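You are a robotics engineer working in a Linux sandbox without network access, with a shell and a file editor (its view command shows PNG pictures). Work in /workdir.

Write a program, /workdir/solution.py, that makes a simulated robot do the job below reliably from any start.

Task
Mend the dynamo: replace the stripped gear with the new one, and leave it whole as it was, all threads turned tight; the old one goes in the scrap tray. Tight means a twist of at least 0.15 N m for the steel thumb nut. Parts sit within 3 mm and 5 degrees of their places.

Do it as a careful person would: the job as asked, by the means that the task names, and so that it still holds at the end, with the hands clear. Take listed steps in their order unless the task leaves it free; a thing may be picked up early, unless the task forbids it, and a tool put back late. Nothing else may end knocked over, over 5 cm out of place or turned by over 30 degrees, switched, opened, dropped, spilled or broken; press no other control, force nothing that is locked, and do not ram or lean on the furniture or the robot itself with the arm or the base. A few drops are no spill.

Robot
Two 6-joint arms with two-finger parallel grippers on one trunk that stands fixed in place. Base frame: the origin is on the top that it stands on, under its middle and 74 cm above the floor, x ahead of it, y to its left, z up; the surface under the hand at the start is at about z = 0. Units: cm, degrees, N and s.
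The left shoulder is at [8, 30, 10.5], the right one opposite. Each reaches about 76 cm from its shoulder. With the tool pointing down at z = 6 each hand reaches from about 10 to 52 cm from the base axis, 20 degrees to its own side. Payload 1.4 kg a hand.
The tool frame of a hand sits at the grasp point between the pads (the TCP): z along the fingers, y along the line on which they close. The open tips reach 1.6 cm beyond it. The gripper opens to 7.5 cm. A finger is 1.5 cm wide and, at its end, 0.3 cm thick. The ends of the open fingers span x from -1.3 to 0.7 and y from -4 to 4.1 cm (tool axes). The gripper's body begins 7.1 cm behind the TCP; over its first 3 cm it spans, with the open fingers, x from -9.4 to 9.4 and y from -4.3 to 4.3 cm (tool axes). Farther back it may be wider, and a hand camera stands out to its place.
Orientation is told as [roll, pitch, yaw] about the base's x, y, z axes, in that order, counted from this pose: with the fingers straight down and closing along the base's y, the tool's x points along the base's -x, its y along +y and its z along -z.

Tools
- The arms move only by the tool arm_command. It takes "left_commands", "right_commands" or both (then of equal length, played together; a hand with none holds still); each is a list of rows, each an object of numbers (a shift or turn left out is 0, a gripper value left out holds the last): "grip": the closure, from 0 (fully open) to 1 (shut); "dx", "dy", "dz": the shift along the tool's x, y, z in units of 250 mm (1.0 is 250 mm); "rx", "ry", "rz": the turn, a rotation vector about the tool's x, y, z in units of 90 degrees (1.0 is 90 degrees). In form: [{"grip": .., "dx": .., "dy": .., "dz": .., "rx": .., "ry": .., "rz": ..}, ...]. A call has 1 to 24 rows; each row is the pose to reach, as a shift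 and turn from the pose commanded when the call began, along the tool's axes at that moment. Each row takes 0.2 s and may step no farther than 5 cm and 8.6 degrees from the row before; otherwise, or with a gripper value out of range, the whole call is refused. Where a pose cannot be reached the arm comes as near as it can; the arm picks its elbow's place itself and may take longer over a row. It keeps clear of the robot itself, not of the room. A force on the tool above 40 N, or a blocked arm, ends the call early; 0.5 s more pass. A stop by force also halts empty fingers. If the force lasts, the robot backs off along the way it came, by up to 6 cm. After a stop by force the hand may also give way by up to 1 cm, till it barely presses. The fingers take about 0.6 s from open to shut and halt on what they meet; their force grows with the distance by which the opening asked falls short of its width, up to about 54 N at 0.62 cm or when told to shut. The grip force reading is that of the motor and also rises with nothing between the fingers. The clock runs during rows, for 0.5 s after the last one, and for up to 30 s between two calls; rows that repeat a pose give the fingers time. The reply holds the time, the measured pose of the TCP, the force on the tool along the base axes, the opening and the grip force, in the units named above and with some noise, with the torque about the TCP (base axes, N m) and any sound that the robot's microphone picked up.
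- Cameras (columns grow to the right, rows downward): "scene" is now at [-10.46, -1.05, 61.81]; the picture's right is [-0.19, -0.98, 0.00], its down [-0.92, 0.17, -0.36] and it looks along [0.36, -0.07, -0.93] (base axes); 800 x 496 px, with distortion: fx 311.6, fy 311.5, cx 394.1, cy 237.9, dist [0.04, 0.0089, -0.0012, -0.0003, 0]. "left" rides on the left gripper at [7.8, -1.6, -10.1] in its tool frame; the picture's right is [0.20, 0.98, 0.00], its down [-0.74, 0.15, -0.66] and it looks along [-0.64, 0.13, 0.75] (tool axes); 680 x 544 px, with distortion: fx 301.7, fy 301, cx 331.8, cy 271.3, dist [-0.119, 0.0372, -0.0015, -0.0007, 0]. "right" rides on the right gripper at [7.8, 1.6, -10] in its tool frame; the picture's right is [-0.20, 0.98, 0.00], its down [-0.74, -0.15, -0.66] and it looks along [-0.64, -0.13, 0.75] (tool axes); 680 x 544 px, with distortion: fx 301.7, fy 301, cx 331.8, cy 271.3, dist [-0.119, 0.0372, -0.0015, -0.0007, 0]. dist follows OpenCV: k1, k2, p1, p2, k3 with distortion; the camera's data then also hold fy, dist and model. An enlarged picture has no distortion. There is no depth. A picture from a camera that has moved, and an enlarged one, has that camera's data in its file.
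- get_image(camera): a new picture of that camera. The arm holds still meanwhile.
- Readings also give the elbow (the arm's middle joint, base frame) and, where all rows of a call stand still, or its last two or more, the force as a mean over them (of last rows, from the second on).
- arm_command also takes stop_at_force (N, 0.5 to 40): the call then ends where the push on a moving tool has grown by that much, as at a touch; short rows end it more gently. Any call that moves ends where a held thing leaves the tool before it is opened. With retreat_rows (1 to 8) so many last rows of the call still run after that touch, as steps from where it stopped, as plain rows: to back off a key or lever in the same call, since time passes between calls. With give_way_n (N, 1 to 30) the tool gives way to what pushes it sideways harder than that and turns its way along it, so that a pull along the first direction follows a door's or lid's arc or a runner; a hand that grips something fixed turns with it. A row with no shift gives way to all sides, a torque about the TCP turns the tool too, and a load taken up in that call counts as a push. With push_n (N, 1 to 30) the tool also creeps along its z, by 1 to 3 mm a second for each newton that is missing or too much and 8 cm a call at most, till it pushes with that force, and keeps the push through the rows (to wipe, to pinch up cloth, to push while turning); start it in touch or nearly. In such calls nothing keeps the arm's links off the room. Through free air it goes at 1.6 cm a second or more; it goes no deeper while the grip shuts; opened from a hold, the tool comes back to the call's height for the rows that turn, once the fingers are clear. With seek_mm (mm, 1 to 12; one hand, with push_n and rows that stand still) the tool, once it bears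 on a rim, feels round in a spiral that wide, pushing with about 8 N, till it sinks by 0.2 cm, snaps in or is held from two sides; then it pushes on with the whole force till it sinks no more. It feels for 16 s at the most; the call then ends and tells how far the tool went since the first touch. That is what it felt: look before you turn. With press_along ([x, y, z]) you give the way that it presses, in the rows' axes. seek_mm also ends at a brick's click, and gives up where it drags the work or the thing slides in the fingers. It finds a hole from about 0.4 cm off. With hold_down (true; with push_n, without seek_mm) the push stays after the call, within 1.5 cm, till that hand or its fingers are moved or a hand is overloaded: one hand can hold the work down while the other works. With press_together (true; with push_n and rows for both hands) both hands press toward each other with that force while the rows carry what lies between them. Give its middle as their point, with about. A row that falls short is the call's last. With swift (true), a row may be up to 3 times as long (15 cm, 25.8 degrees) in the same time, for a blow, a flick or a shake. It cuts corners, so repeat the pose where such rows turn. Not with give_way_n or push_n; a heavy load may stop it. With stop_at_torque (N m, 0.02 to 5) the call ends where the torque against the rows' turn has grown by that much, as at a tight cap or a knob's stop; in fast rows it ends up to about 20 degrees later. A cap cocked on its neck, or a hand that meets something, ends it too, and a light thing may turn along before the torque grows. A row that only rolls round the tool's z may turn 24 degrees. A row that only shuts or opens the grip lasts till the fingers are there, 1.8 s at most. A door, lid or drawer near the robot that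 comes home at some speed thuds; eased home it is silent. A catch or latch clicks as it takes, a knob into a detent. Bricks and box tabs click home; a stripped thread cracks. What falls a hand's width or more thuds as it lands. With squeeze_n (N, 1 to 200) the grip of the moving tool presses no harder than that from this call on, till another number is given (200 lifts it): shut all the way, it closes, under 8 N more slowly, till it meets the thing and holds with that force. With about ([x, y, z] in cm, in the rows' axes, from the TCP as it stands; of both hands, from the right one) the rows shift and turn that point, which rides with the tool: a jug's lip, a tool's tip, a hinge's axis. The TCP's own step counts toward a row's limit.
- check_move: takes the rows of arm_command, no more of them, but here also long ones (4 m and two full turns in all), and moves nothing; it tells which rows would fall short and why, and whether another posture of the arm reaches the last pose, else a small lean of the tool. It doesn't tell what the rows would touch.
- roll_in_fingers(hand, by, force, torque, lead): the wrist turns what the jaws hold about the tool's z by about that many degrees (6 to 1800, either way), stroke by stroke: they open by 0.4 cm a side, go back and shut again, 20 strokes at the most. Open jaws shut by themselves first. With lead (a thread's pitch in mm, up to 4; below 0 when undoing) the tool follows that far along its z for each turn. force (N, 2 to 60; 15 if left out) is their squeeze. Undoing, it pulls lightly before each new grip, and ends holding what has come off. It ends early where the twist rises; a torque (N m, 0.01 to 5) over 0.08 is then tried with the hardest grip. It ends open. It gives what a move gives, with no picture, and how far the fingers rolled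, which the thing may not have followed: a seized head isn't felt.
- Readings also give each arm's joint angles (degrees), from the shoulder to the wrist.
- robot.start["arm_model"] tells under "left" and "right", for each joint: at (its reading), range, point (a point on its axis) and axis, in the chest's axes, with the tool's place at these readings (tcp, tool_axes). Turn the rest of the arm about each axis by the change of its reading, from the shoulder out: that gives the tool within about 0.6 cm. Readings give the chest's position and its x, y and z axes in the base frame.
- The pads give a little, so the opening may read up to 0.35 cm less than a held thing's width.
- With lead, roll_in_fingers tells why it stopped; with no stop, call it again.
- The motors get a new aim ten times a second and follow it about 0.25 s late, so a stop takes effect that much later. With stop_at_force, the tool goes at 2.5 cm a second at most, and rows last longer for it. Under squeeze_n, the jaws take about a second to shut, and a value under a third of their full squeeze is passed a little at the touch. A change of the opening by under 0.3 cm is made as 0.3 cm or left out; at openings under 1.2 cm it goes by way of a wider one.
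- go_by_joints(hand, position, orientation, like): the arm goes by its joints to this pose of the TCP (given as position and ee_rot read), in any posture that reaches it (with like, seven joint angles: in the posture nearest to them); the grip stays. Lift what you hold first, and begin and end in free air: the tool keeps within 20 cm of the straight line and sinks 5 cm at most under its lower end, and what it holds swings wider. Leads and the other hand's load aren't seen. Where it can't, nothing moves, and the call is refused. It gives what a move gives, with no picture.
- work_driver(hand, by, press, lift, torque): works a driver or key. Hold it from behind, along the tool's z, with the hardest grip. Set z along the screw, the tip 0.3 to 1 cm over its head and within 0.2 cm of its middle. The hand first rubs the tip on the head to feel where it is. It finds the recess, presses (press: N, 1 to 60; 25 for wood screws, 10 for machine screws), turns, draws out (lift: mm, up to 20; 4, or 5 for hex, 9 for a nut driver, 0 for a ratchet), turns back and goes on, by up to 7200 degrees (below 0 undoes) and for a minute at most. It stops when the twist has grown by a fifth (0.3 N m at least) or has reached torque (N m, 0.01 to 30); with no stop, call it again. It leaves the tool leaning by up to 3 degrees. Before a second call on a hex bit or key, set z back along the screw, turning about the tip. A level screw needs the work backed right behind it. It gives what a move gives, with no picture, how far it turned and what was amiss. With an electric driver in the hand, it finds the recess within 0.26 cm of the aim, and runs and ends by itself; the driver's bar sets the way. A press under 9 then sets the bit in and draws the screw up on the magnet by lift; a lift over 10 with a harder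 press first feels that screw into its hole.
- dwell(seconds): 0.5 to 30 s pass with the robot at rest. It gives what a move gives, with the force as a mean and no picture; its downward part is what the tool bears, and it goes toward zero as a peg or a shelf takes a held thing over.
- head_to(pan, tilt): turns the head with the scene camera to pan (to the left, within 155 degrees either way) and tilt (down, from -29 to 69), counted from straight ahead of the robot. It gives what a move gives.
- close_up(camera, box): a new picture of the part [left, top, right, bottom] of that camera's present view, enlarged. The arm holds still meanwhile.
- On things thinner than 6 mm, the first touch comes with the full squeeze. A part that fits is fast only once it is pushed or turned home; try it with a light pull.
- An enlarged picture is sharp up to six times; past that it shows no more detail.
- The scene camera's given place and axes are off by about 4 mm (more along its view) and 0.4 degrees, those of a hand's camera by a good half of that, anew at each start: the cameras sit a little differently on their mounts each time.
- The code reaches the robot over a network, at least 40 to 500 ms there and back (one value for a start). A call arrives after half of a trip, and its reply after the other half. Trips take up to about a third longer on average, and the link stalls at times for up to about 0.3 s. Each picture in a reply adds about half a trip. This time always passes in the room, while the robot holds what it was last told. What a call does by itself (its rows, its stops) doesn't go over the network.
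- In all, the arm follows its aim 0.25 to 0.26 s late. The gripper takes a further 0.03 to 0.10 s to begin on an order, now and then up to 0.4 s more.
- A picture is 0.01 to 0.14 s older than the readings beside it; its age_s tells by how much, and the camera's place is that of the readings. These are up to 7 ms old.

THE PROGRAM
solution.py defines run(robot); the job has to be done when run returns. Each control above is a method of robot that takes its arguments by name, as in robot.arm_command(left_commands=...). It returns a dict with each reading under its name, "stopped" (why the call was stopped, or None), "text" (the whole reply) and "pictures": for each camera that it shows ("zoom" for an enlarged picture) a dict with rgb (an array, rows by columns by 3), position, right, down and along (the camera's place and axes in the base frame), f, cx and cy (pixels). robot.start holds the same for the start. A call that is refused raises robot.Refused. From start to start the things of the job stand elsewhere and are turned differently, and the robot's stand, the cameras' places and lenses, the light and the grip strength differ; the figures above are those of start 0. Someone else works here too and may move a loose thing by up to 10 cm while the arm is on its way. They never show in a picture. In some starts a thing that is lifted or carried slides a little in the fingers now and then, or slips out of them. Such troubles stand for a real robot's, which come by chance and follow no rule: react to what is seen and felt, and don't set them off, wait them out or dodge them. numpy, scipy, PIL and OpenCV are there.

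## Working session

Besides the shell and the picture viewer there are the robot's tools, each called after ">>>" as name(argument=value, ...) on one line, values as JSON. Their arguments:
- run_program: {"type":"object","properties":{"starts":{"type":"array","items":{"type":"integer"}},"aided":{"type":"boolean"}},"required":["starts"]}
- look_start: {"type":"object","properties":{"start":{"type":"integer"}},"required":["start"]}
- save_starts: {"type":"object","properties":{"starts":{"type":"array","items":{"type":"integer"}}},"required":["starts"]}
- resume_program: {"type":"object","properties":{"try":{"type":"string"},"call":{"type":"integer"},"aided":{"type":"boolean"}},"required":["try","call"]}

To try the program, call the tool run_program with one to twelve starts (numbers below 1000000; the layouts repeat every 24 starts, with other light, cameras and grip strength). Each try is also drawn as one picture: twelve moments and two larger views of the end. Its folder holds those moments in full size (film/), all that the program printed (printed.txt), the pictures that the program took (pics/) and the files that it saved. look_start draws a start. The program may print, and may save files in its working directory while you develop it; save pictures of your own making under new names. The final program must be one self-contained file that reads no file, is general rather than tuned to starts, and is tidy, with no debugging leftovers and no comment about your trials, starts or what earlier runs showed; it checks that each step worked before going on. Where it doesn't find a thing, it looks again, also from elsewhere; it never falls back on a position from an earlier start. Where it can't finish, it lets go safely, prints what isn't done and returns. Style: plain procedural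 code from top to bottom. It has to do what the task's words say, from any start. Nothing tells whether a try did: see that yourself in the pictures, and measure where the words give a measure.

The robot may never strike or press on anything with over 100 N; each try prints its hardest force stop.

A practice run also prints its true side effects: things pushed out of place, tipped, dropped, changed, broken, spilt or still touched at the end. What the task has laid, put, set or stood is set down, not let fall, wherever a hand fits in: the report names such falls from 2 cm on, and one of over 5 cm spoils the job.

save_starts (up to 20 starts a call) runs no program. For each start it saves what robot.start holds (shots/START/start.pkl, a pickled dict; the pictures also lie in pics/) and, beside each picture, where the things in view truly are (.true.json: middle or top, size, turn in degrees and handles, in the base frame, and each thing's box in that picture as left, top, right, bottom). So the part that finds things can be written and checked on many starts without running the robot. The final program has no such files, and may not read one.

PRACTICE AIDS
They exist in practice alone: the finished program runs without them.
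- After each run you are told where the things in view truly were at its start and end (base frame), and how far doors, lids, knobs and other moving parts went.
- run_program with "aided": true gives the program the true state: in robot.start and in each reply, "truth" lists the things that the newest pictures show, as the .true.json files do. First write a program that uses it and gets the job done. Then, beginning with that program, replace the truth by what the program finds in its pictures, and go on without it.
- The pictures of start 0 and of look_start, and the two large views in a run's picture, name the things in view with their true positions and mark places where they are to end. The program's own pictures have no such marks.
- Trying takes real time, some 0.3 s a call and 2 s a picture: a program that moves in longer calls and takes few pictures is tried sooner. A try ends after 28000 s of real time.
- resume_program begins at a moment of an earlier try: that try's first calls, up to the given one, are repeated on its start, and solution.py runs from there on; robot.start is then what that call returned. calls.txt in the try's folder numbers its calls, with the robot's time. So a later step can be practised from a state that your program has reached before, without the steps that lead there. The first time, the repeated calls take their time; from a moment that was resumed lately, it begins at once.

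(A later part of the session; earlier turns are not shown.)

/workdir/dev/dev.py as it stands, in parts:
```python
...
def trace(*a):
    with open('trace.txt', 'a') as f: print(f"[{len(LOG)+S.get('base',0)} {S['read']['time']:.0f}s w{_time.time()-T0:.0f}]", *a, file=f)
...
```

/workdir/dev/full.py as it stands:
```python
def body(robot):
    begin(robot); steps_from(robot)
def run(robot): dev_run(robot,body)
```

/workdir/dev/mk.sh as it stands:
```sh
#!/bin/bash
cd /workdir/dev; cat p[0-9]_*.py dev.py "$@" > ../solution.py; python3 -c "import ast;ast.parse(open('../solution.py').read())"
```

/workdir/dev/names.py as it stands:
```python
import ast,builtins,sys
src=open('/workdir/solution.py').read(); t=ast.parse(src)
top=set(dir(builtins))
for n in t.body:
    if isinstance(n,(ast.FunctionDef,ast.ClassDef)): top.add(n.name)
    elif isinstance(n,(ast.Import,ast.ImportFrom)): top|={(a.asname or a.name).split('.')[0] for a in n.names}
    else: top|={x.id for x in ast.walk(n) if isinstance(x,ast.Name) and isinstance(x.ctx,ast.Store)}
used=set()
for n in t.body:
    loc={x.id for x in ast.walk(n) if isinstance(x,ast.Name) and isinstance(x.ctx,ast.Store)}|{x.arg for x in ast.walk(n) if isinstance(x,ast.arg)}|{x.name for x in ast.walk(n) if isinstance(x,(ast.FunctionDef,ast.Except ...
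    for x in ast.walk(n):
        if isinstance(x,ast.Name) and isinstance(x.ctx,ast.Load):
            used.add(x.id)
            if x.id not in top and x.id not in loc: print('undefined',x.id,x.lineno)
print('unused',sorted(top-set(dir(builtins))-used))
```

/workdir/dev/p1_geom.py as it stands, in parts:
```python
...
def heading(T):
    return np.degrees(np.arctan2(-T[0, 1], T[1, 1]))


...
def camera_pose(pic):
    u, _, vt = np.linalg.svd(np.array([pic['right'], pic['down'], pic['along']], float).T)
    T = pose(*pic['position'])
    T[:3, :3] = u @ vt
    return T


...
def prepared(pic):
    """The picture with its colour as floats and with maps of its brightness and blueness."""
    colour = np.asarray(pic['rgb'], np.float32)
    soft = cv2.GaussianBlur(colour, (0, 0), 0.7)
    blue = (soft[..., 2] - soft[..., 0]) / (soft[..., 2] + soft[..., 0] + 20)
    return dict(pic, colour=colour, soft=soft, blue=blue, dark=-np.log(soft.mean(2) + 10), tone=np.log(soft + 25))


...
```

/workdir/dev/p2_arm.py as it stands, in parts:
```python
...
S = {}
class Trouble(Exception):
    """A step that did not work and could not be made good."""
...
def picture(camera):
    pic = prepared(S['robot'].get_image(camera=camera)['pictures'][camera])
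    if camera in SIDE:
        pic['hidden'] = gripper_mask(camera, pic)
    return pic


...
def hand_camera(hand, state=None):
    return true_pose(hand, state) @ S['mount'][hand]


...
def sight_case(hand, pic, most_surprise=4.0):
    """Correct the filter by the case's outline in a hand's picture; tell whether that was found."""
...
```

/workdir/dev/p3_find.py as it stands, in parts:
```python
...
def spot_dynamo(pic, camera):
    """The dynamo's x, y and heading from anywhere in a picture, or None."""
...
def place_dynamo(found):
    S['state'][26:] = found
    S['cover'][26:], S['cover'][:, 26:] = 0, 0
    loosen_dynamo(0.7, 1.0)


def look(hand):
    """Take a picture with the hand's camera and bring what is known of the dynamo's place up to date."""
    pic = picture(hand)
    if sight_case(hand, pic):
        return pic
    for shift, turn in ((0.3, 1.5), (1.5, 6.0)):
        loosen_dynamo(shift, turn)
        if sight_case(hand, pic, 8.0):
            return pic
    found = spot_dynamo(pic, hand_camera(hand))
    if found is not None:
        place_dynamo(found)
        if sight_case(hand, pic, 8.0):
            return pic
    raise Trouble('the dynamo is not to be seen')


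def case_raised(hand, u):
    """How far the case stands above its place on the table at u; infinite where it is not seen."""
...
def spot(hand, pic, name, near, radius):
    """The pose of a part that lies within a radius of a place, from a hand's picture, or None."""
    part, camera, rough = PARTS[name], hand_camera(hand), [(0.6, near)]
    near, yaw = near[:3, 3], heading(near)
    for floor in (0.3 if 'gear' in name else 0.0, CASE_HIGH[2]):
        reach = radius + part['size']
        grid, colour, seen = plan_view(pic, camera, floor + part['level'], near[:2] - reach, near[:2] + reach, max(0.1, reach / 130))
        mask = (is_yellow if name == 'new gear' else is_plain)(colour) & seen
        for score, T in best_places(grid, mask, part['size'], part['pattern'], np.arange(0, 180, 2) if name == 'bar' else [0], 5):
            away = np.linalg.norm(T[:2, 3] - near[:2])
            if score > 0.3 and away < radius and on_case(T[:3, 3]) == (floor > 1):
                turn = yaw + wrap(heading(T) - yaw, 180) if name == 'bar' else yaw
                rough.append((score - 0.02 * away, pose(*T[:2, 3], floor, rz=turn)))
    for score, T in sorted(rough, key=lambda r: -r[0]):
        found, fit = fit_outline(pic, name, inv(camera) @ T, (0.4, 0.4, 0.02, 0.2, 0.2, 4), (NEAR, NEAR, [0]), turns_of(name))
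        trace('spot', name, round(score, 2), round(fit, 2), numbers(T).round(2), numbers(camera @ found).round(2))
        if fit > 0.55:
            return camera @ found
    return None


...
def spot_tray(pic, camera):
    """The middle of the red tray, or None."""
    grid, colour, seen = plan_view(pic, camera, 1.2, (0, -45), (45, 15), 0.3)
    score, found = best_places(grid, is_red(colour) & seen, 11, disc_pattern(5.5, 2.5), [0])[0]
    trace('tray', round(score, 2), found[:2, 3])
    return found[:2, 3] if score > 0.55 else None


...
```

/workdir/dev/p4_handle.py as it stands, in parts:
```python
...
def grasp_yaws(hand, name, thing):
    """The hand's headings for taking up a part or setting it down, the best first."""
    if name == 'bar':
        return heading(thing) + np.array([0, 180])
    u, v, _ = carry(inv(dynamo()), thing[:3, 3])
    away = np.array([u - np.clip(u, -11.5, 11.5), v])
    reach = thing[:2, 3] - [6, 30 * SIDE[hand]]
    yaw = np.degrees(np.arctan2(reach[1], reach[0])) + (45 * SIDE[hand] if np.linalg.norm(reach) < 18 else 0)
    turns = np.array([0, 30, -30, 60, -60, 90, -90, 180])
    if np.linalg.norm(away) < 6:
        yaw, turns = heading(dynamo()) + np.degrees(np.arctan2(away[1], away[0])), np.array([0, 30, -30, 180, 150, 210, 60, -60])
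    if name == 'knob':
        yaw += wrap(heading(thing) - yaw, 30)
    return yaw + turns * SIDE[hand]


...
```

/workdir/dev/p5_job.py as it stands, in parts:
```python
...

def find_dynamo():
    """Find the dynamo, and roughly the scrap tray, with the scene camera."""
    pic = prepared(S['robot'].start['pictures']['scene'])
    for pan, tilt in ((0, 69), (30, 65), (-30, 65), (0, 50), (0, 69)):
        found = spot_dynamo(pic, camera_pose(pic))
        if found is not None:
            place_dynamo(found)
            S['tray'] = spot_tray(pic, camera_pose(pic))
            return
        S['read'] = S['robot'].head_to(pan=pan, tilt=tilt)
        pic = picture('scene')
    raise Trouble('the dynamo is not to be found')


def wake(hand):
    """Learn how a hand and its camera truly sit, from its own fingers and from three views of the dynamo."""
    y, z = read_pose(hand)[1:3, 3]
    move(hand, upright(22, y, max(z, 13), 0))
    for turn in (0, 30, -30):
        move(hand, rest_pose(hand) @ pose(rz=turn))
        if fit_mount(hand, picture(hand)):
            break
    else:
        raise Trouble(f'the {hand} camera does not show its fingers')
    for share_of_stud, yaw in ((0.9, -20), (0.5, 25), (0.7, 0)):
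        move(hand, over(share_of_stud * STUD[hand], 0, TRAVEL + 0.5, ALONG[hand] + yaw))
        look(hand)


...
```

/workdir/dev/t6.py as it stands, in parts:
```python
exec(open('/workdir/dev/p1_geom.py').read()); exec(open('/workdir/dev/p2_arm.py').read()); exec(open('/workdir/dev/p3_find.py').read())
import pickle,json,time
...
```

```bash
cd /workdir/runs; for s in 1 4 9 14; do echo "#### $s"; grep -vE "settle|hover|  grip|undo|do up|=====|starting|  lower|raised" 024_start$s/trace.txt | cut -c1-150; done | head -c 28000
```

```text
#### 1
[0 0s w1] tray 0.79 [ 22.2 -18. ]
[11 19s w20] case left 7 surprise 1.4 [ 0.22  0.15  0.1  -0.17  0.13 -0.01]
[11 19s w20] spot new gear 0.96 0.75 [21.15 31.02  0.3   0.    0.    0.  ] [21.23 31.14  0.3   0.1  -0.01  0.17]
[13 21s w22] bare knob 0.99 [15.8 45.2  0.   0.   0.   0. ]
[21 36s w37] ODD left [21.4  7.8 10.9]  ['heard: pop'] w 4.43 F [0.0, 0.9, -2.1]
[93 190s w209] pulled 0.6 gap 0.48 [-0.8, 0.6, -1.5]
[95 192s w212] pulled 1.2 gap 1.05 [0.1, 0.0, -0.9]
[172 358s w387] pulled 0.6 gap 0.45 [-0.9, -0.9, -1.9]
[174 359s w389] pulled 1.2 gap 0.99 [-0.8, -0.1, -2.1]
[188 381s w409] bare bar 1.0 [28. 44.  0.  0.  0. 15.]
[221 435s w455] tray 0.72 [ 21.9 -18. ]
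[224 437s w457] tray 0.6 [ 21.9 -18. ]
[230 445s w464] case right 167 surprise 3.7 [ 0.14 -0.03  0.24  0.48 -0.23 -0.56]
[230 445s w464] spot old gear 0.89 0.53 [ 22.34 -18.     0.3    0.     0.     0.  ] [ 22.4  -17.87   0.3    0.05  -0.07  -9.69]
[230 445s w464] spot old gear 0.6 0.56 [ 21.9 -18.    0.4   0.    0.    0. ] [ 22.35 -17.9    0.4    0.03  -0.05  -9.59]
[231 445s w466] tray 0.68 [ 22.8 -17.7]
[235 452s w470] case left 0 surprise 0.0 [0. 0. 0. 0. 0. 0.]
[235 452s w470] spot new gear 0.97 0.74 [20.93 31.43  0.3   0.    0.    0.17] [21.04 31.54  0.3   0.1   0.04  0.04]
[238 454s w473] closely new gear 0.82 [21.1  31.49  0.26  1.64  0.59  0.22]
[243 462s w479] in hand new gear 1 0.62 [ -0.01   0.04   0.07   1.5   -0.53 -51.1 ]
[247 469s w488] phase -0.3 0.146
[248 469s w490] in hand new gear 1 0.62 [ -0.01   0.04   0.07   1.6   -0.62 -51.12]
[253 474s w497] in hand new gear 1 0.64 [ -0.01   0.04   0.07   1.55  -0.63 -51.13]
[261 486s w512] in hand new gear 1 0.52 [ -0.01   0.05   0.06   1.53  -0.73 -51.32]
[262 486s w513] threaded new gear [  1.56   0.01   4.07  -0.03  -0.2  -44.88] [-0.6, -1.0, 0.4]
[268 491s w519] on axis new gear 0.76 [ 0.01  0.01  0.06  0.15 -0.88 -8.76]
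[272 498s w524] case left 0 surprise 0.0 [0. 0. 0. 0. 0. 0.]
[272 498s w524] spot bar 0.81 0.87 [27.34 44.22  0.    0.    0.   16.  ] [27.54 44.27 -0.01 -0.05  0.1  15.5 ]
[275 500s w527] closely bar 1.0 [27.62 44.32 -0.22  0.3   1.1  15.68]
[281 508s w535] in hand bar 0.95 0.92 [ 0.05  0.06 -0.12  0.09  1.18  0.02]
[287 518s w546] in hand bar 0.91 0.84 [ 0.04  0.06 -0.1   0.06  1.23  0.05]
[291 521s w551] in hand bar 0.87 0.91 [ 0.04  0.06 -0.1   0.07  1.22  0.04]
[298 530s w565] in hand bar 0.87 0.8 [ 0.04  0.06 -0.09  0.05  1.29  0.04]
[299 530s w566] threaded bar [ 0.01  0.02  6.   -0.16  0.06 -0.01] [-0.7, 1.4, -0.7]
[304 535s w571] on axis bar 0.93 [-0.    0.01  0.01  0.    0.01  0.  ]
[308 541s w576] spot nut 0.6 0.82 [25.43 12.72  3.8   0.    0.   -9.93] [25.44 13.24  3.8   0.01  0.   -9.96]
[311 543s w579] closely nut 0.82 [25.47 13.33  3.87  0.13  0.01 -9.95]
[316 552s w586] in hand nut 1 0.97 [-0.16  0.07 -0.04  0.04  0.2  -0.25]
[319 556s w591] in hand nut 1 0.89 [-0.16  0.07 -0.04  0.2   0.18 -0.3 ]
[322 558s w594] in hand nut 1 0.85 [-0.16  0.07 -0.03  0.21  0.19 -0.31]
[337 579s w627] pulled 0.6 gap 0.11 [0.3, 0.7, -10.7]
[389 701s w779] twists [0.12, 0.17, 0.34, 0.3, 0.32]
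[398 714s w795] twists [0.24, 0.36, 0.58]
[404 723s w802] on axis nut 0.9 [-0.08  0.06  0.04 -0.11 -0.31  3.78]
[409 732s w809] spot nut 0.6 0.87 [22.41 -4.68  3.8   0.    0.   20.07] [22.46 -4.42  3.79  0.01  0.03 23.8 ]
[412 734s w811] closely nut 0.88 [22.52 -4.39  3.82  0.3   0.25 23.8 ]
[417 742s w818] in hand nut 1 0.88 [-0.01 -0.02  0.12  0.07  0.93 32.43]
[421 751s w827] in hand nut 1 0.88 [-0.04 -0.02  0.15  0.15  1.07 32.39]
[424 753s w831] in hand nut 1 0.9 [-0.04 -0.02  0.15  0.1   1.13 32.4 ]
[439 774s w864] pulled 0.6 gap 0.01 [-2.1, -2.5, -8.0]
[504 912s w1021] twists [0.17, 0.22, 0.21, 0.31, 0.3, 0.54]
[510 918s w1027] on axis nut 0.82 [ 0.04 -0.12  0.09  0.44  0.22  2.84]
[515 926s w1033] case left 0 surprise 0.0 [0. 0. 0. 0. 0. 0.]
[515 926s w1033] spot knob 0.99 0.78 [15.45 45.7   0.    0.    0.   60.  ] [15.44 45.53 -0.   -0.    0.01 59.14]
[518 929s w1035] closely knob 0.75 [15.47 45.57  0.06  1.25  0.5  60.01]
[523 937s w1041] in hand knob 1 0.62 [-0.05  0.07  0.07  0.92 -1.4  -0.2 ]
[526 944s w1048] in hand knob 1 0.67 [-0.06  0.05  0.09  1.51 -0.96 -0.23]
[529 946s w1052] in hand knob 1 0.66 [-0.07  0.04  0.1   1.9  -0.59  0.05]
[537 956s w1064] in hand knob 1 0.66 [-0.07  0.04  0.1   2.05 -0.68  0.11]
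[538 956s w1066] threaded knob [-3.46 -0.    6.87  0.06  0.1   0.22] [1.2, -2.4, 1.9]
[540 961s w1072] ODD left [21.3  8.5  8.5]  ['heard: snap'] w 4.45 F [-1.1, -4.1, 23.3]
[540 961s w1072] pushed at [-3.62 -0.14  8.47] [-1.3  0.8  0.1] F [-1.1, -4.1, 23.3] T [-0.18, 0.08, -0.01] w 4.45 58.9  ['heard: snap']
[547 967s w1080] on axis knob 0.74 [-0.03  0.05  0.01 -0.23 -0.34  0.07]
[549 973s w1083] ALL DONE
#### 4
[0 0s w1] tray 0.8 [ 21.6 -17.4]
[11 16s w16] case left 0 surprise 0.0 [0. 0. 0. 0. 0. 0.]
[11 16s w17] spot new gear 0.96 0.74 [19.54 31.02  0.3   0.    0.    0.  ] [19.67 31.12  0.3   0.05  0.03 -0.12]
[13 19s w20] bare knob 0.99 [15.8 45.2  0.   0.   0.   0. ]
[21 34s w33] ODD left [16.4 10.4 11.1]  ['heard: pop'] w 4.42 F [-0.3, 0.7, -2.5]
[103 204s w232] pulled 0.6 gap 0.51 [-0.1, 0.1, -2.7]
[105 205s w234] pulled 1.2 gap 1.09 [0.5, -0.4, -3.1]
[193 388s w424] pulled 0.6 gap 0.20 [0.1, -0.6, -1.7]
[205 409s w450] pulled 0.6 gap 0.38 [0.7, 2.5, 0.1]
[207 410s w453] pulled 1.2 gap 0.92 [-0.6, 0.4, -2.5]
[220 433s w473] bare bar 1.0 [28. 44.  0.  0.  0. 15.]
[243 475s w507] case right 104 surprise 3.9 [ 0.1   0.38 -0.54  0.02 -0.27 -0.67]
[252 490s w523] tray 0.78 [ 20.7 -17.7]
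[255 492s w526] tray 0.61 [ 20.7 -17.7]
[261 500s w535] case right 99 surprise 5.0 [ 0.26 -0.05  0.5   0.61 -0.16 -0.14]
[261 500s w535] spot old gear 0.89 0.59 [ 20.55 -17.99   0.3    0.     0.     0.  ] [ 20.86 -17.78   0.3    0.01  -0.05  -8.33]
[262 500s w536] tray 0.69 [ 21.  -17.4]
[266 507s w541] case left 0 surprise 0.0 [0. 0. 0. 0. 0. 0.]
[266 507s w541] spot new gear 0.99 0.77 [19.38 30.98  0.3   0.    0.   -0.12] [19.51 31.14  0.29  0.02  0.04 -0.48]
[269 509s w543] closely new gear 0.82 [19.57 31.13  0.16  1.36  0.98 -0.34]
[274 518s w553] in hand new gear 1 0.65 [ -0.03   0.06   0.03   1.28  -0.05 -50.1 ]
[278 524s w562] phase 0.2 0.128
[279 524s w563] in hand new gear 1 0.63 [ -0.02   0.06   0.03   1.24  -0.15 -50.15]
[285 530s w572] in hand new gear 1 0.62 [ -0.03   0.06   0.03   1.14  -0.1  -50.16]
[291 540s w586] in hand new gear 1 0.51 [ -0.03   0.06   0.04   1.19  -0.28 -50.32]
[292 540s w588] threaded new gear [  1.53   0.01   4.11   0.16  -0.   -45.48] [1.9, -4.1, 2.4]
[298 546s w594] on axis new gear 0.7 [-0.    0.01  0.1   0.08 -0.45 -9.31]
[302 553s w599] case left 0 surprise 0.0 [0. 0. 0. 0. 0. 0.]
[302 553s w600] spot bar 0.8 0.86 [27.34 44.22  0.    0.    0.   16.  ] [27.47 44.28 -0.02 -0.05  0.03 15.55]
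[305 556s w602] closely bar 1.0 [27.53 44.21 -0.37  0.21  1.21 15.67]
[311 564s w609] in hand bar 0.94 0.88 [ 0.1   0.08 -0.19 -0.01  0.93 -0.49]
[317 574s w619] in hand bar 0.9 0.83 [ 0.09  0.07 -0.17 -0.01  0.97 -0.46]
[321 577s w624] in hand bar 0.92 0.81 [ 0.1   0.08 -0.17 -0.08  0.95 -0.47]
[332 592s w644] in hand bar 0.89 0.78 [ 0.1   0.08 -0.16 -0.09  1.06 -0.44]
[333 592s w645] threaded bar [ 0.03 -0.01  6.02  0.12 -0.04 -0.2 ] [-0.2, 1.4, 0.1]
[338 596s w650] on axis bar 0.97 [ 0.02  0.    0.07 -0.02  0.06 -0.16]
[342 603s w655] spot nut 0.6 0.83 [17.07 16.81  3.8   0.    0.   23.37] [17.13 16.9   3.8  -0.   -0.02 23.37]
[345 605s w657] closely nut 0.84 [16.99 16.95  3.78  0.12  0.47 23.37]
[350 614s w664] in hand nut 1 0.92 [0.   0.08 0.11 0.2  0.97 0.84]
[353 618s w668] in hand nut 1 0.91 [-0.01  0.07  0.14  0.34  1.19  0.8 ]
[356 620s w671] in hand nut 1 0.83 [-0.02  0.07  0.14  0.19  1.22  0.83]
[369 640s w703] pulled 0.6 gap 0.04 [0.1, -0.7, -8.5]
[437 779s w873] case left 10 surprise 0.3 [-0.   -0.   -0.01  0.04  0.02 -0.01]
[437 779s w873] case left 84 surprise 3.9 [ 0.25 -0.04 -0.27  0.22  1.42 -2.52]
[447 798s w898] twists [0.18, 0.34, 0.42, 0.43]
[453 804s w904] on axis nut 0.86 [-0.06 -0.06 -0.01  0.37 -0.42 -4.34]
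[458 813s w910] spot nut 0.6 0.91 [23.87  0.29  3.8   0.    0.   22.12] [23.94  0.57  3.79 -0.    0.03 25.41]
[461 815s w912] closely nut 0.88 [23.92  0.72  3.81  0.06  0.39 25.41]
[466 824s w919] in hand nut 1 0.89 [-0.17 -0.04  0.08 -0.09  0.59  0.51]
[469 830s w925] in hand nut 1 0.89 [-0.18 -0.03  0.1  -0.06  0.64  0.5 ]
[472 832s w929] in hand nut 1 0.88 [-0.18 -0.03  0.1  -0.11  0.73  0.52]
[489 856s w970] pulled 0.6 gap -0.01 [-1.1, -1.2, -5.8]
[547 992s w1127] twists [0.31, 0.22, 0.28, 0.35, 0.42, 0.44]
[553 997s w1132] on axis nut 0.88 [ 0.02  0.06  0.03 -0.32 -0.17  0.87]
[558 1007s w1138] case left 0 surprise 0.0 [0. 0. 0. 0. 0. 0.]
[558 1007s w1138] spot knob 0.99 0.69 [15.45 45.4   0.    0.    0.   60.  ] [15.46 45.27 -0.    0.02  0.02 58.73]
[562 1011s w1141] closely knob 0.63 [15.54 45.26 -0.21  1.36  0.55 59.35]
[567 1019s w1147] in hand knob 1 0.6 [ -0.09   0.09   0.05   0.95  -0.41 -31.93]
[570 1026s w1154] in hand knob 1 0.65 [ -0.1    0.06   0.07   1.82  -0.01 -30.86]
[573 1028s w1158] in hand knob 1 0.64 [ -0.1    0.06   0.06   2.08  -0.19 -30.77]
[579 1036s w1168] in hand knob 1 0.68 [ -0.11   0.05   0.07   2.28  -0.13 -30.72]
[580 1036s w1170] threaded knob [-3.47 -0.05  6.87  0.11  0.22  0.13] [0.4, 0.8, 1.7]
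[582 1041s w1176] ODD left [15.4 10.6  8.6]  ['heard: snap'] w 4.42 F [3.8, -0.6, 25.7]
[582 1041s w1176] pushed at [-3.59 -0.12  8.57] [-2.2  0.4 31. ] F [3.8, -0.6, 25.7] T [0.04, -0.01, 0.07] w 4.42 51.7  ['heard: snap']
[589 1048s w1185] on axis knob 0.69 [-0.02 -0.05  0.01  0.14 -0.32  0.18]
[591 1053s w1187] ALL DONE
#### 9
[0 0s w1] tray 0.79 [ 22.5 -22.8]
[11 16s w16] case left 4 surprise 1.8 [-0.09  0.39  0.27 -0.25  0.09 -0.18]
[11 16s w17] spot new gear 0.95 0.78 [19.83 31.61  0.3   0.    0.    0.  ] [20.08 31.74  0.3   0.09 -0.02  0.51]
[13 19s w20] bare knob 0.99 [15.8 45.2  0.   0.   0.   0. ]
[22 34s w35] ODD left [19.6  8.2 11. ]  ['heard: pop'] w 4.44 F [-0.3, 0.9, -1.8]
[89 174s w206] pulled 0.6 gap 0.50 [-1.4, 1.9, -2.9]
[91 176s w208] pulled 1.2 gap 1.04 [-0.2, -0.5, -3.1]
[178 341s w394] pulled 0.6 gap 0.40 [0.2, 0.9, -1.9]
[180 343s w396] pulled 1.2 gap 1.03 [0.3, -0.6, -2.2]
[194 363s w415] bare bar 1.0 [28. 44.  0.  0.  0. 15.]
[228 415s w461] tray 0.75 [ 21.3 -22.5]
[232 418s w465] tray 0.6 [ 21.  -21.9]
[238 426s w472] case right 3 surprise 0.0 [ 0.    0.01  0.   -0.01 -0.    0.01]
[238 426s w472] spot old gear 0.88 0.65 [ 21.3  -22.79   0.3    0.     0.     0.  ] [ 21.33 -22.75   0.29  -0.06  -0.02  -9.59]
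[239 426s w473] tray 0.69 [ 21.6 -22.5]
[243 431s w477] case left 0 surprise 0.0 [0. 0. 0. 0. 0. 0.]
[243 431s w477] spot new gear 0.98 0.78 [19.35 31.74  0.3   0.    0.    0.51] [19.37 31.91  0.3   0.08  0.    1.05]
[246 433s w479] closely new gear 0.81 [19.35 31.8   0.44  1.57  0.12  1.08]
[251 441s w485] in hand new gear 1 0.64 [ -0.1    0.04   0.06   1.49  -0.91 -52.46]
[255 448s w493] phase 0.1 0.161
[256 448s w494] in hand new gear 1 0.66 [ -0.11   0.04   0.06   1.58  -1.01 -52.46]
[261 451s w500] in hand new gear 1 0.64 [ -0.11   0.04   0.07   1.55  -0.96 -52.51]
[267 460s w511] in hand new gear 1 0.56 [ -0.11   0.04   0.07   1.53  -1.05 -52.71]
[268 460s w512] threaded new gear [  1.58   0.01   4.1    0.36   0.02 -45.15] [-1.2, 1.8, 0.4]
[274 464s w517] on axis new gear 0.7 [ 0.01  0.02  0.12  0.12 -0.23 -8.99]
[278 470s w521] case left 0 surprise 0.0 [0. 0. 0. 0. 0. 0.]
[278 470s w522] spot bar 0.87 1.0 [28.22 44.22  0.    0.    0.   16.  ] [28.05 44.2  -0.   -0.01  0.13 15.26]
[281 472s w524] closely bar 1.0 [27.99 44.18  0.04  0.39  0.44 15.52]
[287 480s w532] in hand bar 0.97 0.92 [ 0.01  0.04 -0.15  0.22  0.44 -0.22]
[293 490s w544] in hand bar 0.85 0.86 [-0.01  0.04 -0.11  0.36  0.55 -0.15]
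[297 491s w549] in hand bar 0.89 0.86 [-0.01  0.03 -0.12  0.5   0.57 -0.17]
[306 501s w564] in hand bar 0.85 0.78 [-0.    0.03 -0.1   0.63  0.9  -0.19]
[307 501s w566] threaded bar [ 0.06 -0.04  6.05  0.38  0.16  0.02] [-0.5, 1.8, -0.1]
[313 506s w571] on axis bar 0.94 [ 0.03 -0.04  0.08  0.04  0.14  0.02]
[317 511s w575] spot nut 0.61 0.89 [ 24.61  12.96   3.8    0.     0.   -19.08] [ 24.5   13.06   3.8    0.01   0.02 -18.94]
[320 512s w577] closely nut 0.9 [ 24.55  13.09   3.72   0.1    0.09 -18.94]
[325 520s w584] in hand nut 1 0.94 [-0.13  0.06  0.19  0.15  0.29 -0.12]
[328 525s w589] in hand nut 1 0.91 [-0.17  0.05  0.25  0.31  0.67 -0.19]
[331 526s w593] in hand nut 1 0.91 [-0.17  0.05  0.24  0.36  0.52 -0.21]
[348 548s w629] pulled 0.6 gap 0.05 [-0.7, 2.2, -7.4]
[402 666s w780] twists [0.21, 0.24, 0.27, 0.29, 0.32, 0.35, 0.4]
[411 678s w795] twists [0.24, 0.43, 0.47]
[417 686s w802] on axis nut 0.88 [-0.1   0.05  0.07 -0.08 -0.35  5.  ]
[422 695s w809] spot nut 0.65 0.71 [18.99 -4.14  3.8   0.    0.   10.77] [18.81 -4.1   3.8   0.   -0.   10.77]
[425 696s w811] closely nut 0.96 [18.83 -4.1   3.76  0.11 -0.17 10.77]
[430 704s w818] in hand nut 1 0.85 [-0.14 -0.01  0.19 -0.19  0.27 28.95]
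[434 712s w826] in hand nut 1 0.88 [-0.16 -0.01  0.22 -0.18  0.44 28.92]
[437 714s w830] in hand nut 1 0.88 [-0.16 -0.01  0.21 -0.19  0.37 28.94]
[450 730s w857] pulled 0.6 gap 0.03 [0.7, 1.1, -7.1]
[508 854s w1011] twists [0.18, 0.19, 0.27, 0.32, 0.37, 0.38, 0.47]
[514 860s w1017] on axis nut 0.92 [ 0.06 -0.    0.04 -0.04  0.32 -0.2 ]
[519 867s w1022] case left 0 surprise 0.0 [0. 0. 0. 0. 0. 0.]
[519 867s w1022] spot knob 0.99 0.81 [15.6  44.95  0.    0.    0.   60.  ] [15.58 44.97 -0.   -0.    0.03 60.67]
[523 871s w1026] closely knob 0.67 [15.43 45.03  0.21  1.26  0.26 61.55]
[528 878s w1031] in hand knob 1 0.68 [ -0.12   0.07   0.2    0.41  -1.59 -30.87]
[531 885s w1039] in hand knob 1 0.69 [ -0.13   0.05   0.21   0.8   -1.56 -30.8 ]
[534 887s w1042] in hand knob 1 0.67 [ -0.12   0.06   0.2    0.83  -1.14 -30.73]
[540 893s w1051] in hand knob 1 0.65 [ -0.13   0.05   0.21   1.01  -1.4  -30.53]
[541 893s w1053] threaded knob [-3.46 -0.04  6.85  0.31 -0.44  0.29] [-0.4, -1.3, 0.5]
[543 898s w1058] ODD left [19.5  8.8  8.4]  ['heard: snap'] w 4.36 F [0.6, -2.5, 23.4]
[543 898s w1058] pushed at [-3.44 -0.14  8.39] [-0.7  0.9 30.8] F [0.6, -2.5, 23.4] T [0.12, 0.15, -0.01] w 4.36 57.4  ['heard: snap']
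[550 904s w1066] on axis knob 0.71 [-0.03  0.01  0.02 -0.12 -0.27  0.1 ]
[552 909s w1069] ALL DONE
#### 14
[0 0s w1] tray 0.8 [ 19.8 -12. ]
[11 16s w16] case left 39 surprise 3.2 [ 0.36  0.39  0.31 -0.52  0.07  0.02]
[11 16s w16] spot new gear 0.94 0.76 [19.39 31.17  0.3   0.    0.    0.  ] [19.52 31.37  0.3   0.12 -0.03  0.17]
[13 19s w19] bare knob 0.991 [11.2 47.2  0.   0.   0.   0. ]
[22 35s w33] ODD left [21.1 13.1 11. ]  ['heard: pop'] w 4.42 F [0.4, -0.3, -2.1]
[92 182s w203] pulled 0.6 gap 0.49 [0.5, 0.6, -1.7]
[94 184s w206] pulled 1.2 gap 1.20 [0.0, 1.4, -1.4]
[111 208s w228] case right 132 surprise 4.8 [-0.32  0.3  -0.17  0.65  0.43  1.11]
[111 208s w228] case right 134 surprise 4.4 [-0.63  0.27 -0.15  0.6   1.06  1.65]
[175 352s w386] pulled 0.6 gap 0.33 [-0.4, -1.0, -2.3]
[177 354s w388] pulled 1.2 gap 0.95 [-0.5, -1.0, -0.9]
[192 375s w406] bare bar 1.0 [28. 44.  0.  0.  0.  0.]
[195 382s w411] case left 107 surprise 3.6 [-0.69  0.16  0.44 -0.5   0.23 -0.82]
[229 430s w455] tray 0.74 [ 18.9 -12. ]
[232 432s w457] tray 0.52 [ 18.9 -12. ]
[234 433s w460] tray 0.68 [ 18.9 -12.3]
[237 435s w462] tray 0.52 [ 18.9 -12. ]
[239 437s w465] tray 0.68 [ 18.9 -12. ]
[242 439s w467] tray 0.54 [ 18.6 -12.3]
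[244 440s w470] tray 0.69 [ 18.9 -12.3]
[250 449s w478] case right 51 surprise 1.0 [ 0.01 -0.05  0.09  0.16 -0.19  0.14]
[250 449s w478] spot old gear 0.88 0.62 [ 19.05 -12.01   0.3    0.     0.     0.  ] [ 19.07 -11.93   0.3   -0.     0.02 -10.  ]
[251 449s w479] tray 0.67 [ 19.5 -11.7]
[255 456s w483] case left 35 surprise 1.7 [ 0.31 -0.02  0.06 -0.15  0.3   0.22]
[255 456s w483] spot new gear 0.97 0.76 [18.79 31.51  0.3   0.    0.    0.17] [18.85 31.71  0.3   0.12 -0.01  1.66]
[258 458s w485] closely new gear 0.82 [18.79 31.65  0.36  1.82  0.08  1.95]
[263 466s w492] in hand new gear 1 0.63 [ -0.11   0.06   0.12   1.06  -1.37 -51.64]
[267 472s w501] phase 0.2 0.142
[268 472s w502] in hand new gear 1 0.65 [ -0.11   0.06   0.11   1.19  -1.43 -51.64]
[274 477s w508] in hand new gear 1 0.65 [ -0.11   0.06   0.12   1.09  -1.43 -51.64]
[284 491s w527] in hand new gear 1 0.53 [ -0.11   0.06   0.11   1.21  -1.56 -51.77]
[285 491s w529] threaded new gear [  1.52   0.03   4.09   0.09   0.15 -45.39] [0.9, -1.7, 1.2]
[291 496s w534] on axis new gear 0.71 [-0.02  0.05  0.1   0.06 -0.53 -9.35]
[295 503s w539] case left 6 surprise 1.6 [ 0.31 -0.23 -0.19  0.1   0.07  0.12]
[295 503s w539] spot bar 0.87 1.0 [27.78 44.44  0.    0.    0.    0.  ] [27.79 44.39 -0.01 -0.01  0.17  0.  ]
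[298 505s w542] closely bar 1.0 [27.73 44.38 -0.    0.33  0.36  0.12]
[304 512s w550] in hand bar 0.96 0.89 [-0.02  0.06 -0.13  0.07 -0.07 -0.2 ]
[310 521s w561] in hand bar 0.94 0.91 [-0.03  0.06 -0.12 -0.01 -0.   -0.22]
[314 523s w565] in hand bar 0.91 0.88 [-0.03  0.06 -0.12 -0.11 -0.01 -0.24]
[327 539s w587] in hand bar 0.92 0.77 [-0.03  0.06 -0.12 -0.13 -0.02 -0.2 ]
[328 539s w589] threaded bar [-0.07 -0.01  6.    0.04  0.04  0.05] [-0.9, 3.4, -0.8]
[333 543s w594] on axis bar 0.84 [-0.04 -0.03 -0.07  0.1   0.24  0.1 ]
[337 549s w598] spot nut 0.6 0.49 [24.22 18.93  3.8   0.    0.    0.64] [24.4  19.16  3.8  -0.    0.01  0.64]
[337 549s w598] spot nut 0.57 0.82 [24.49 20.14  3.8   0.    0.    0.64] [24.3  20.13  3.8  -0.   -0.    0.65]
[340 551s w600] closely nut 0.71 [24.29 20.24  3.84  0.22  0.01  0.65]
[345 559s w607] in hand nut 1 0.93 [-0.28  0.07  0.21  0.17  0.27 -1.31]
[348 564s w612] in hand nut 1 0.92 [-0.3   0.06  0.23  0.29  0.54 -1.36]
[351 565s w615] in hand nut 1 0.91 [-0.3   0.06  0.23  0.3   0.53 -1.36]
[370 591s w659] pulled 0.6 gap 0.03 [-1.0, -0.1, -8.5]
[425 713s w808] twists [0.28, 0.37, 0.36, 0.4, 0.4, 0.39, 0.34, 0.5]
[431 718s w814] on axis nut 0.92 [-0.08  0.04  0.04 -0.02 -0.25  3.46]
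[436 727s w820] spot nut 0.64 0.86 [25.08  2.18  3.8   0.    0.   31.06] [24.9   2.19  3.8  -0.01  0.01 30.84]
[439 729s w822] closely nut 0.82 [24.95  2.28  3.85  0.28  0.18 30.83]
[444 737s w829] in hand nut 1 0.86 [ 0.05 -0.    0.03  0.09  0.42 27.38]
[447 744s w836] in hand nut 1 0.91 [ 0.04 -0.    0.05  0.06  0.52 27.38]
[450 746s w839] in hand nut 1 0.9 [ 0.05 -0.    0.04  0.08  0.47 27.38]
[469 771s w878] pulled 0.6 gap 0.02 [-3.5, -3.7, -7.8]
[531 906s w1044] twists [0.2, 0.21, 0.26, 0.37, 0.52]
[536 909s w1048] on axis nut 0.84 [ 0.05 -0.06  0.04  0.22  0.22  2.53]
[541 918s w1054] case left 0 surprise 0.0 [0. 0. 0. 0. 0. 0.]
[541 918s w1054] spot knob 0.98 0.81 [10.5 47.1  0.   0.   0.  60. ] [10.55 47.03 -0.   -0.02  0.01 61.38]
[545 922s w1058] closely knob 0.72 [10.33 47.1  -0.05  0.87  1.35 62.65]
[550 931s w1064] in hand knob 1 0.61 [ -0.22   0.08   0.49   0.06  -1.61 -60.69]
[554 940s w1073] in hand knob 1 0.68 [ -0.23   0.07   0.49   0.22  -1.85 -60.68]
[557 942s w1077] in hand knob 1 0.7 [ -0.22   0.07   0.48   0.5   -1.74 -60.77]
[565 952s w1089] in hand knob 1 0.68 [ -0.22   0.07   0.47   0.71  -2.12 -60.65]
[566 952s w1091] threaded knob [ -3.5   -0.07   6.81   0.38  -0.53 -59.96] [0.7, -2.6, 1.5]
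[568 956s w1097] ODD left [20.9 14.6  8.2]  ['heard: snap'] w 4.4 F [-1.9, -3.1, 23.1]
[568 956s w1097] pushed at [-3.49 -0.15  8.17] [0.7 1.8 0.7] F [-1.9, -3.1, 23.1] T [0.08, 0.3, 0.08] w 4.4 49.7  ['heard: snap']
[575 962s w1104] on axis knob 0.73 [-0.02 -0.01  0.02 -0.02 -0.28 -0.08]
[577 967s w1106] ALL DONE
```

View /workdir/runs/024_start14/film.png

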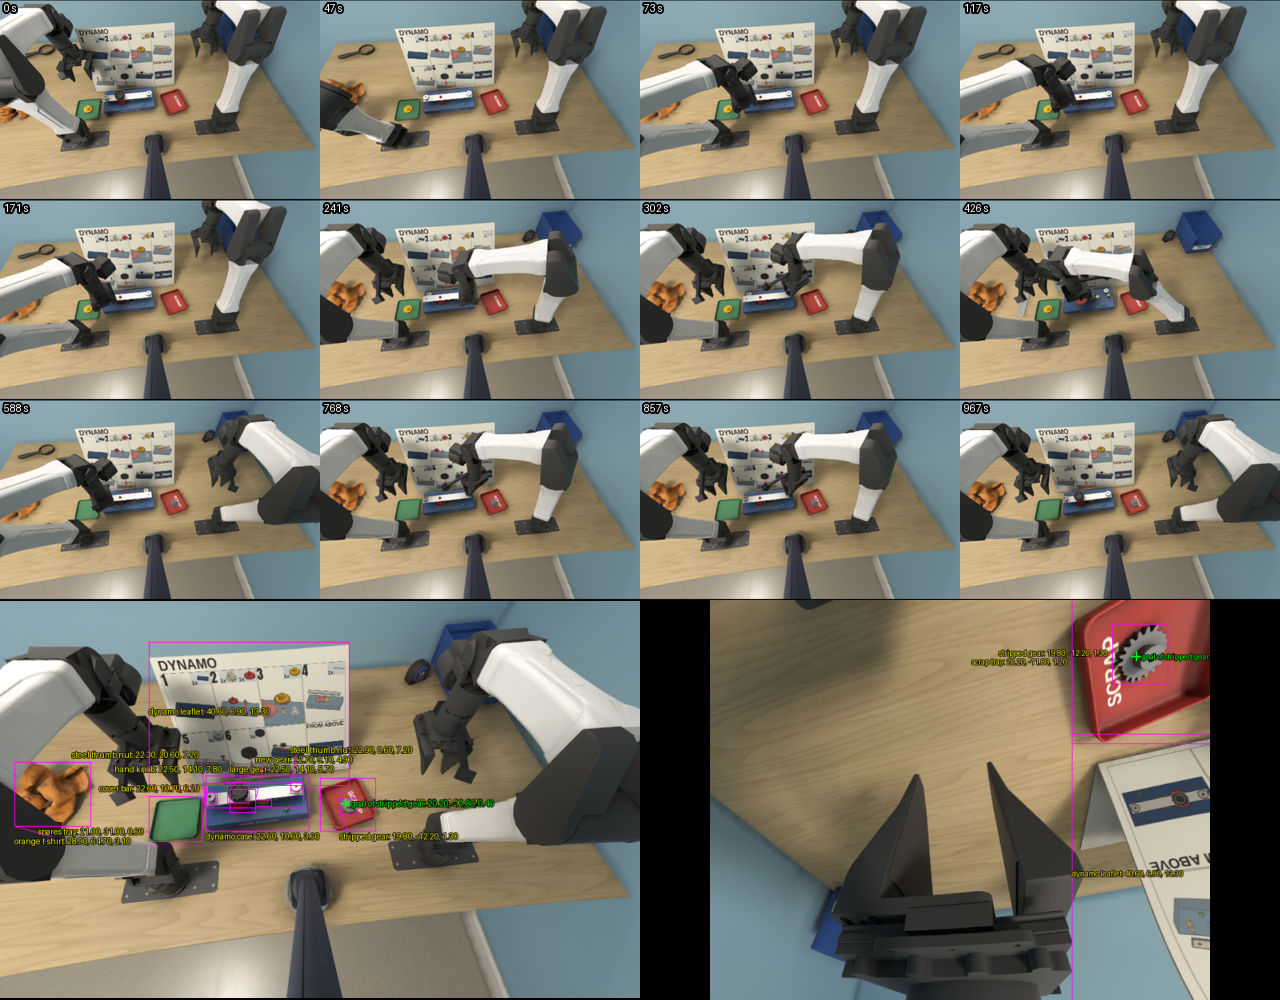

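```bash
cd /workdir/dev; python3 - <<'E'
s=open('p3_find.py').read()
s=s.replace("return found[:2, 3] if score > 0.55 else None","return found[:2, 3] if score > 0.42 else None")
s=s.replace("        if fit > 0.55:\n","        if fit > (0.45 if name == 'old gear' else 0.55):\n")
s=s.replace('''    found = spot_dynamo(pic, hand_camera(hand))
    if found is not None:
        place_dynamo(found)
        if sight_case(hand, pic, 8.0):
            return pic
    raise Trouble('the dynamo is not to be seen')
''','''    found = spot_dynamo(pic, hand_camera(hand))
    trace('RESPOT', found)
    if found is not None:
        place_dynamo(found)
        if sight_case(hand, pic, 8.0):
            return pic
    find_dynamo(picture('scene'))
    return pic
''')
s=s.replace('''def look(hand):''','''def find_dynamo(pic):
    """Find the dynamo with the scene camera, turning the head where this picture does not show it."""
    for pan, tilt in ((0, 69), (30, 65), (-30, 65), (0, 50), (0, 69)):
        found = spot_dynamo(pic, camera_pose(pic))
        trace('SCENE', found)
        if found is not None:
            return place_dynamo(found)
        S['read'] = S['robot'].head_to(pan=pan, tilt=tilt)
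        pic = picture('scene')
    raise Trouble('the dynamo is not to be found')


def look(hand):''')
open('p3_find.py','w').write(s)
s=open('p5_job.py').read()
a=s.index('def find_dynamo():'); b=s.index('def wake(')
s=s[:a]+s[b:]
s=s.replace('''    find_dynamo()
''','''    pic = prepared(S['robot'].start['pictures']['scene'])
    find_dynamo(pic)
    S['tray'] = spot_tray(pic, camera_pose(pic))
''')
open('p5_job.py','w').write(s)
s=open('p4_handle.py').read()
s=s.replace('''    turns = np.array([0, 30, -30, 60, -60, 90, -90, 180])
''','''    turns = np.array([0, 30, -30, 60, -60, 90, -90, 120, -120, 180])
    if name == 'knob':
        yaw = heading(thing)
''')
open('p4_handle.py','w').write(s)
E
./mk.sh full.py; python3 names.py
```

```text
undefined DBG 654
unused ['on_plane', 'os', 'restore', 'restore_log', 'run', 'truth', 'zoom_at']
```

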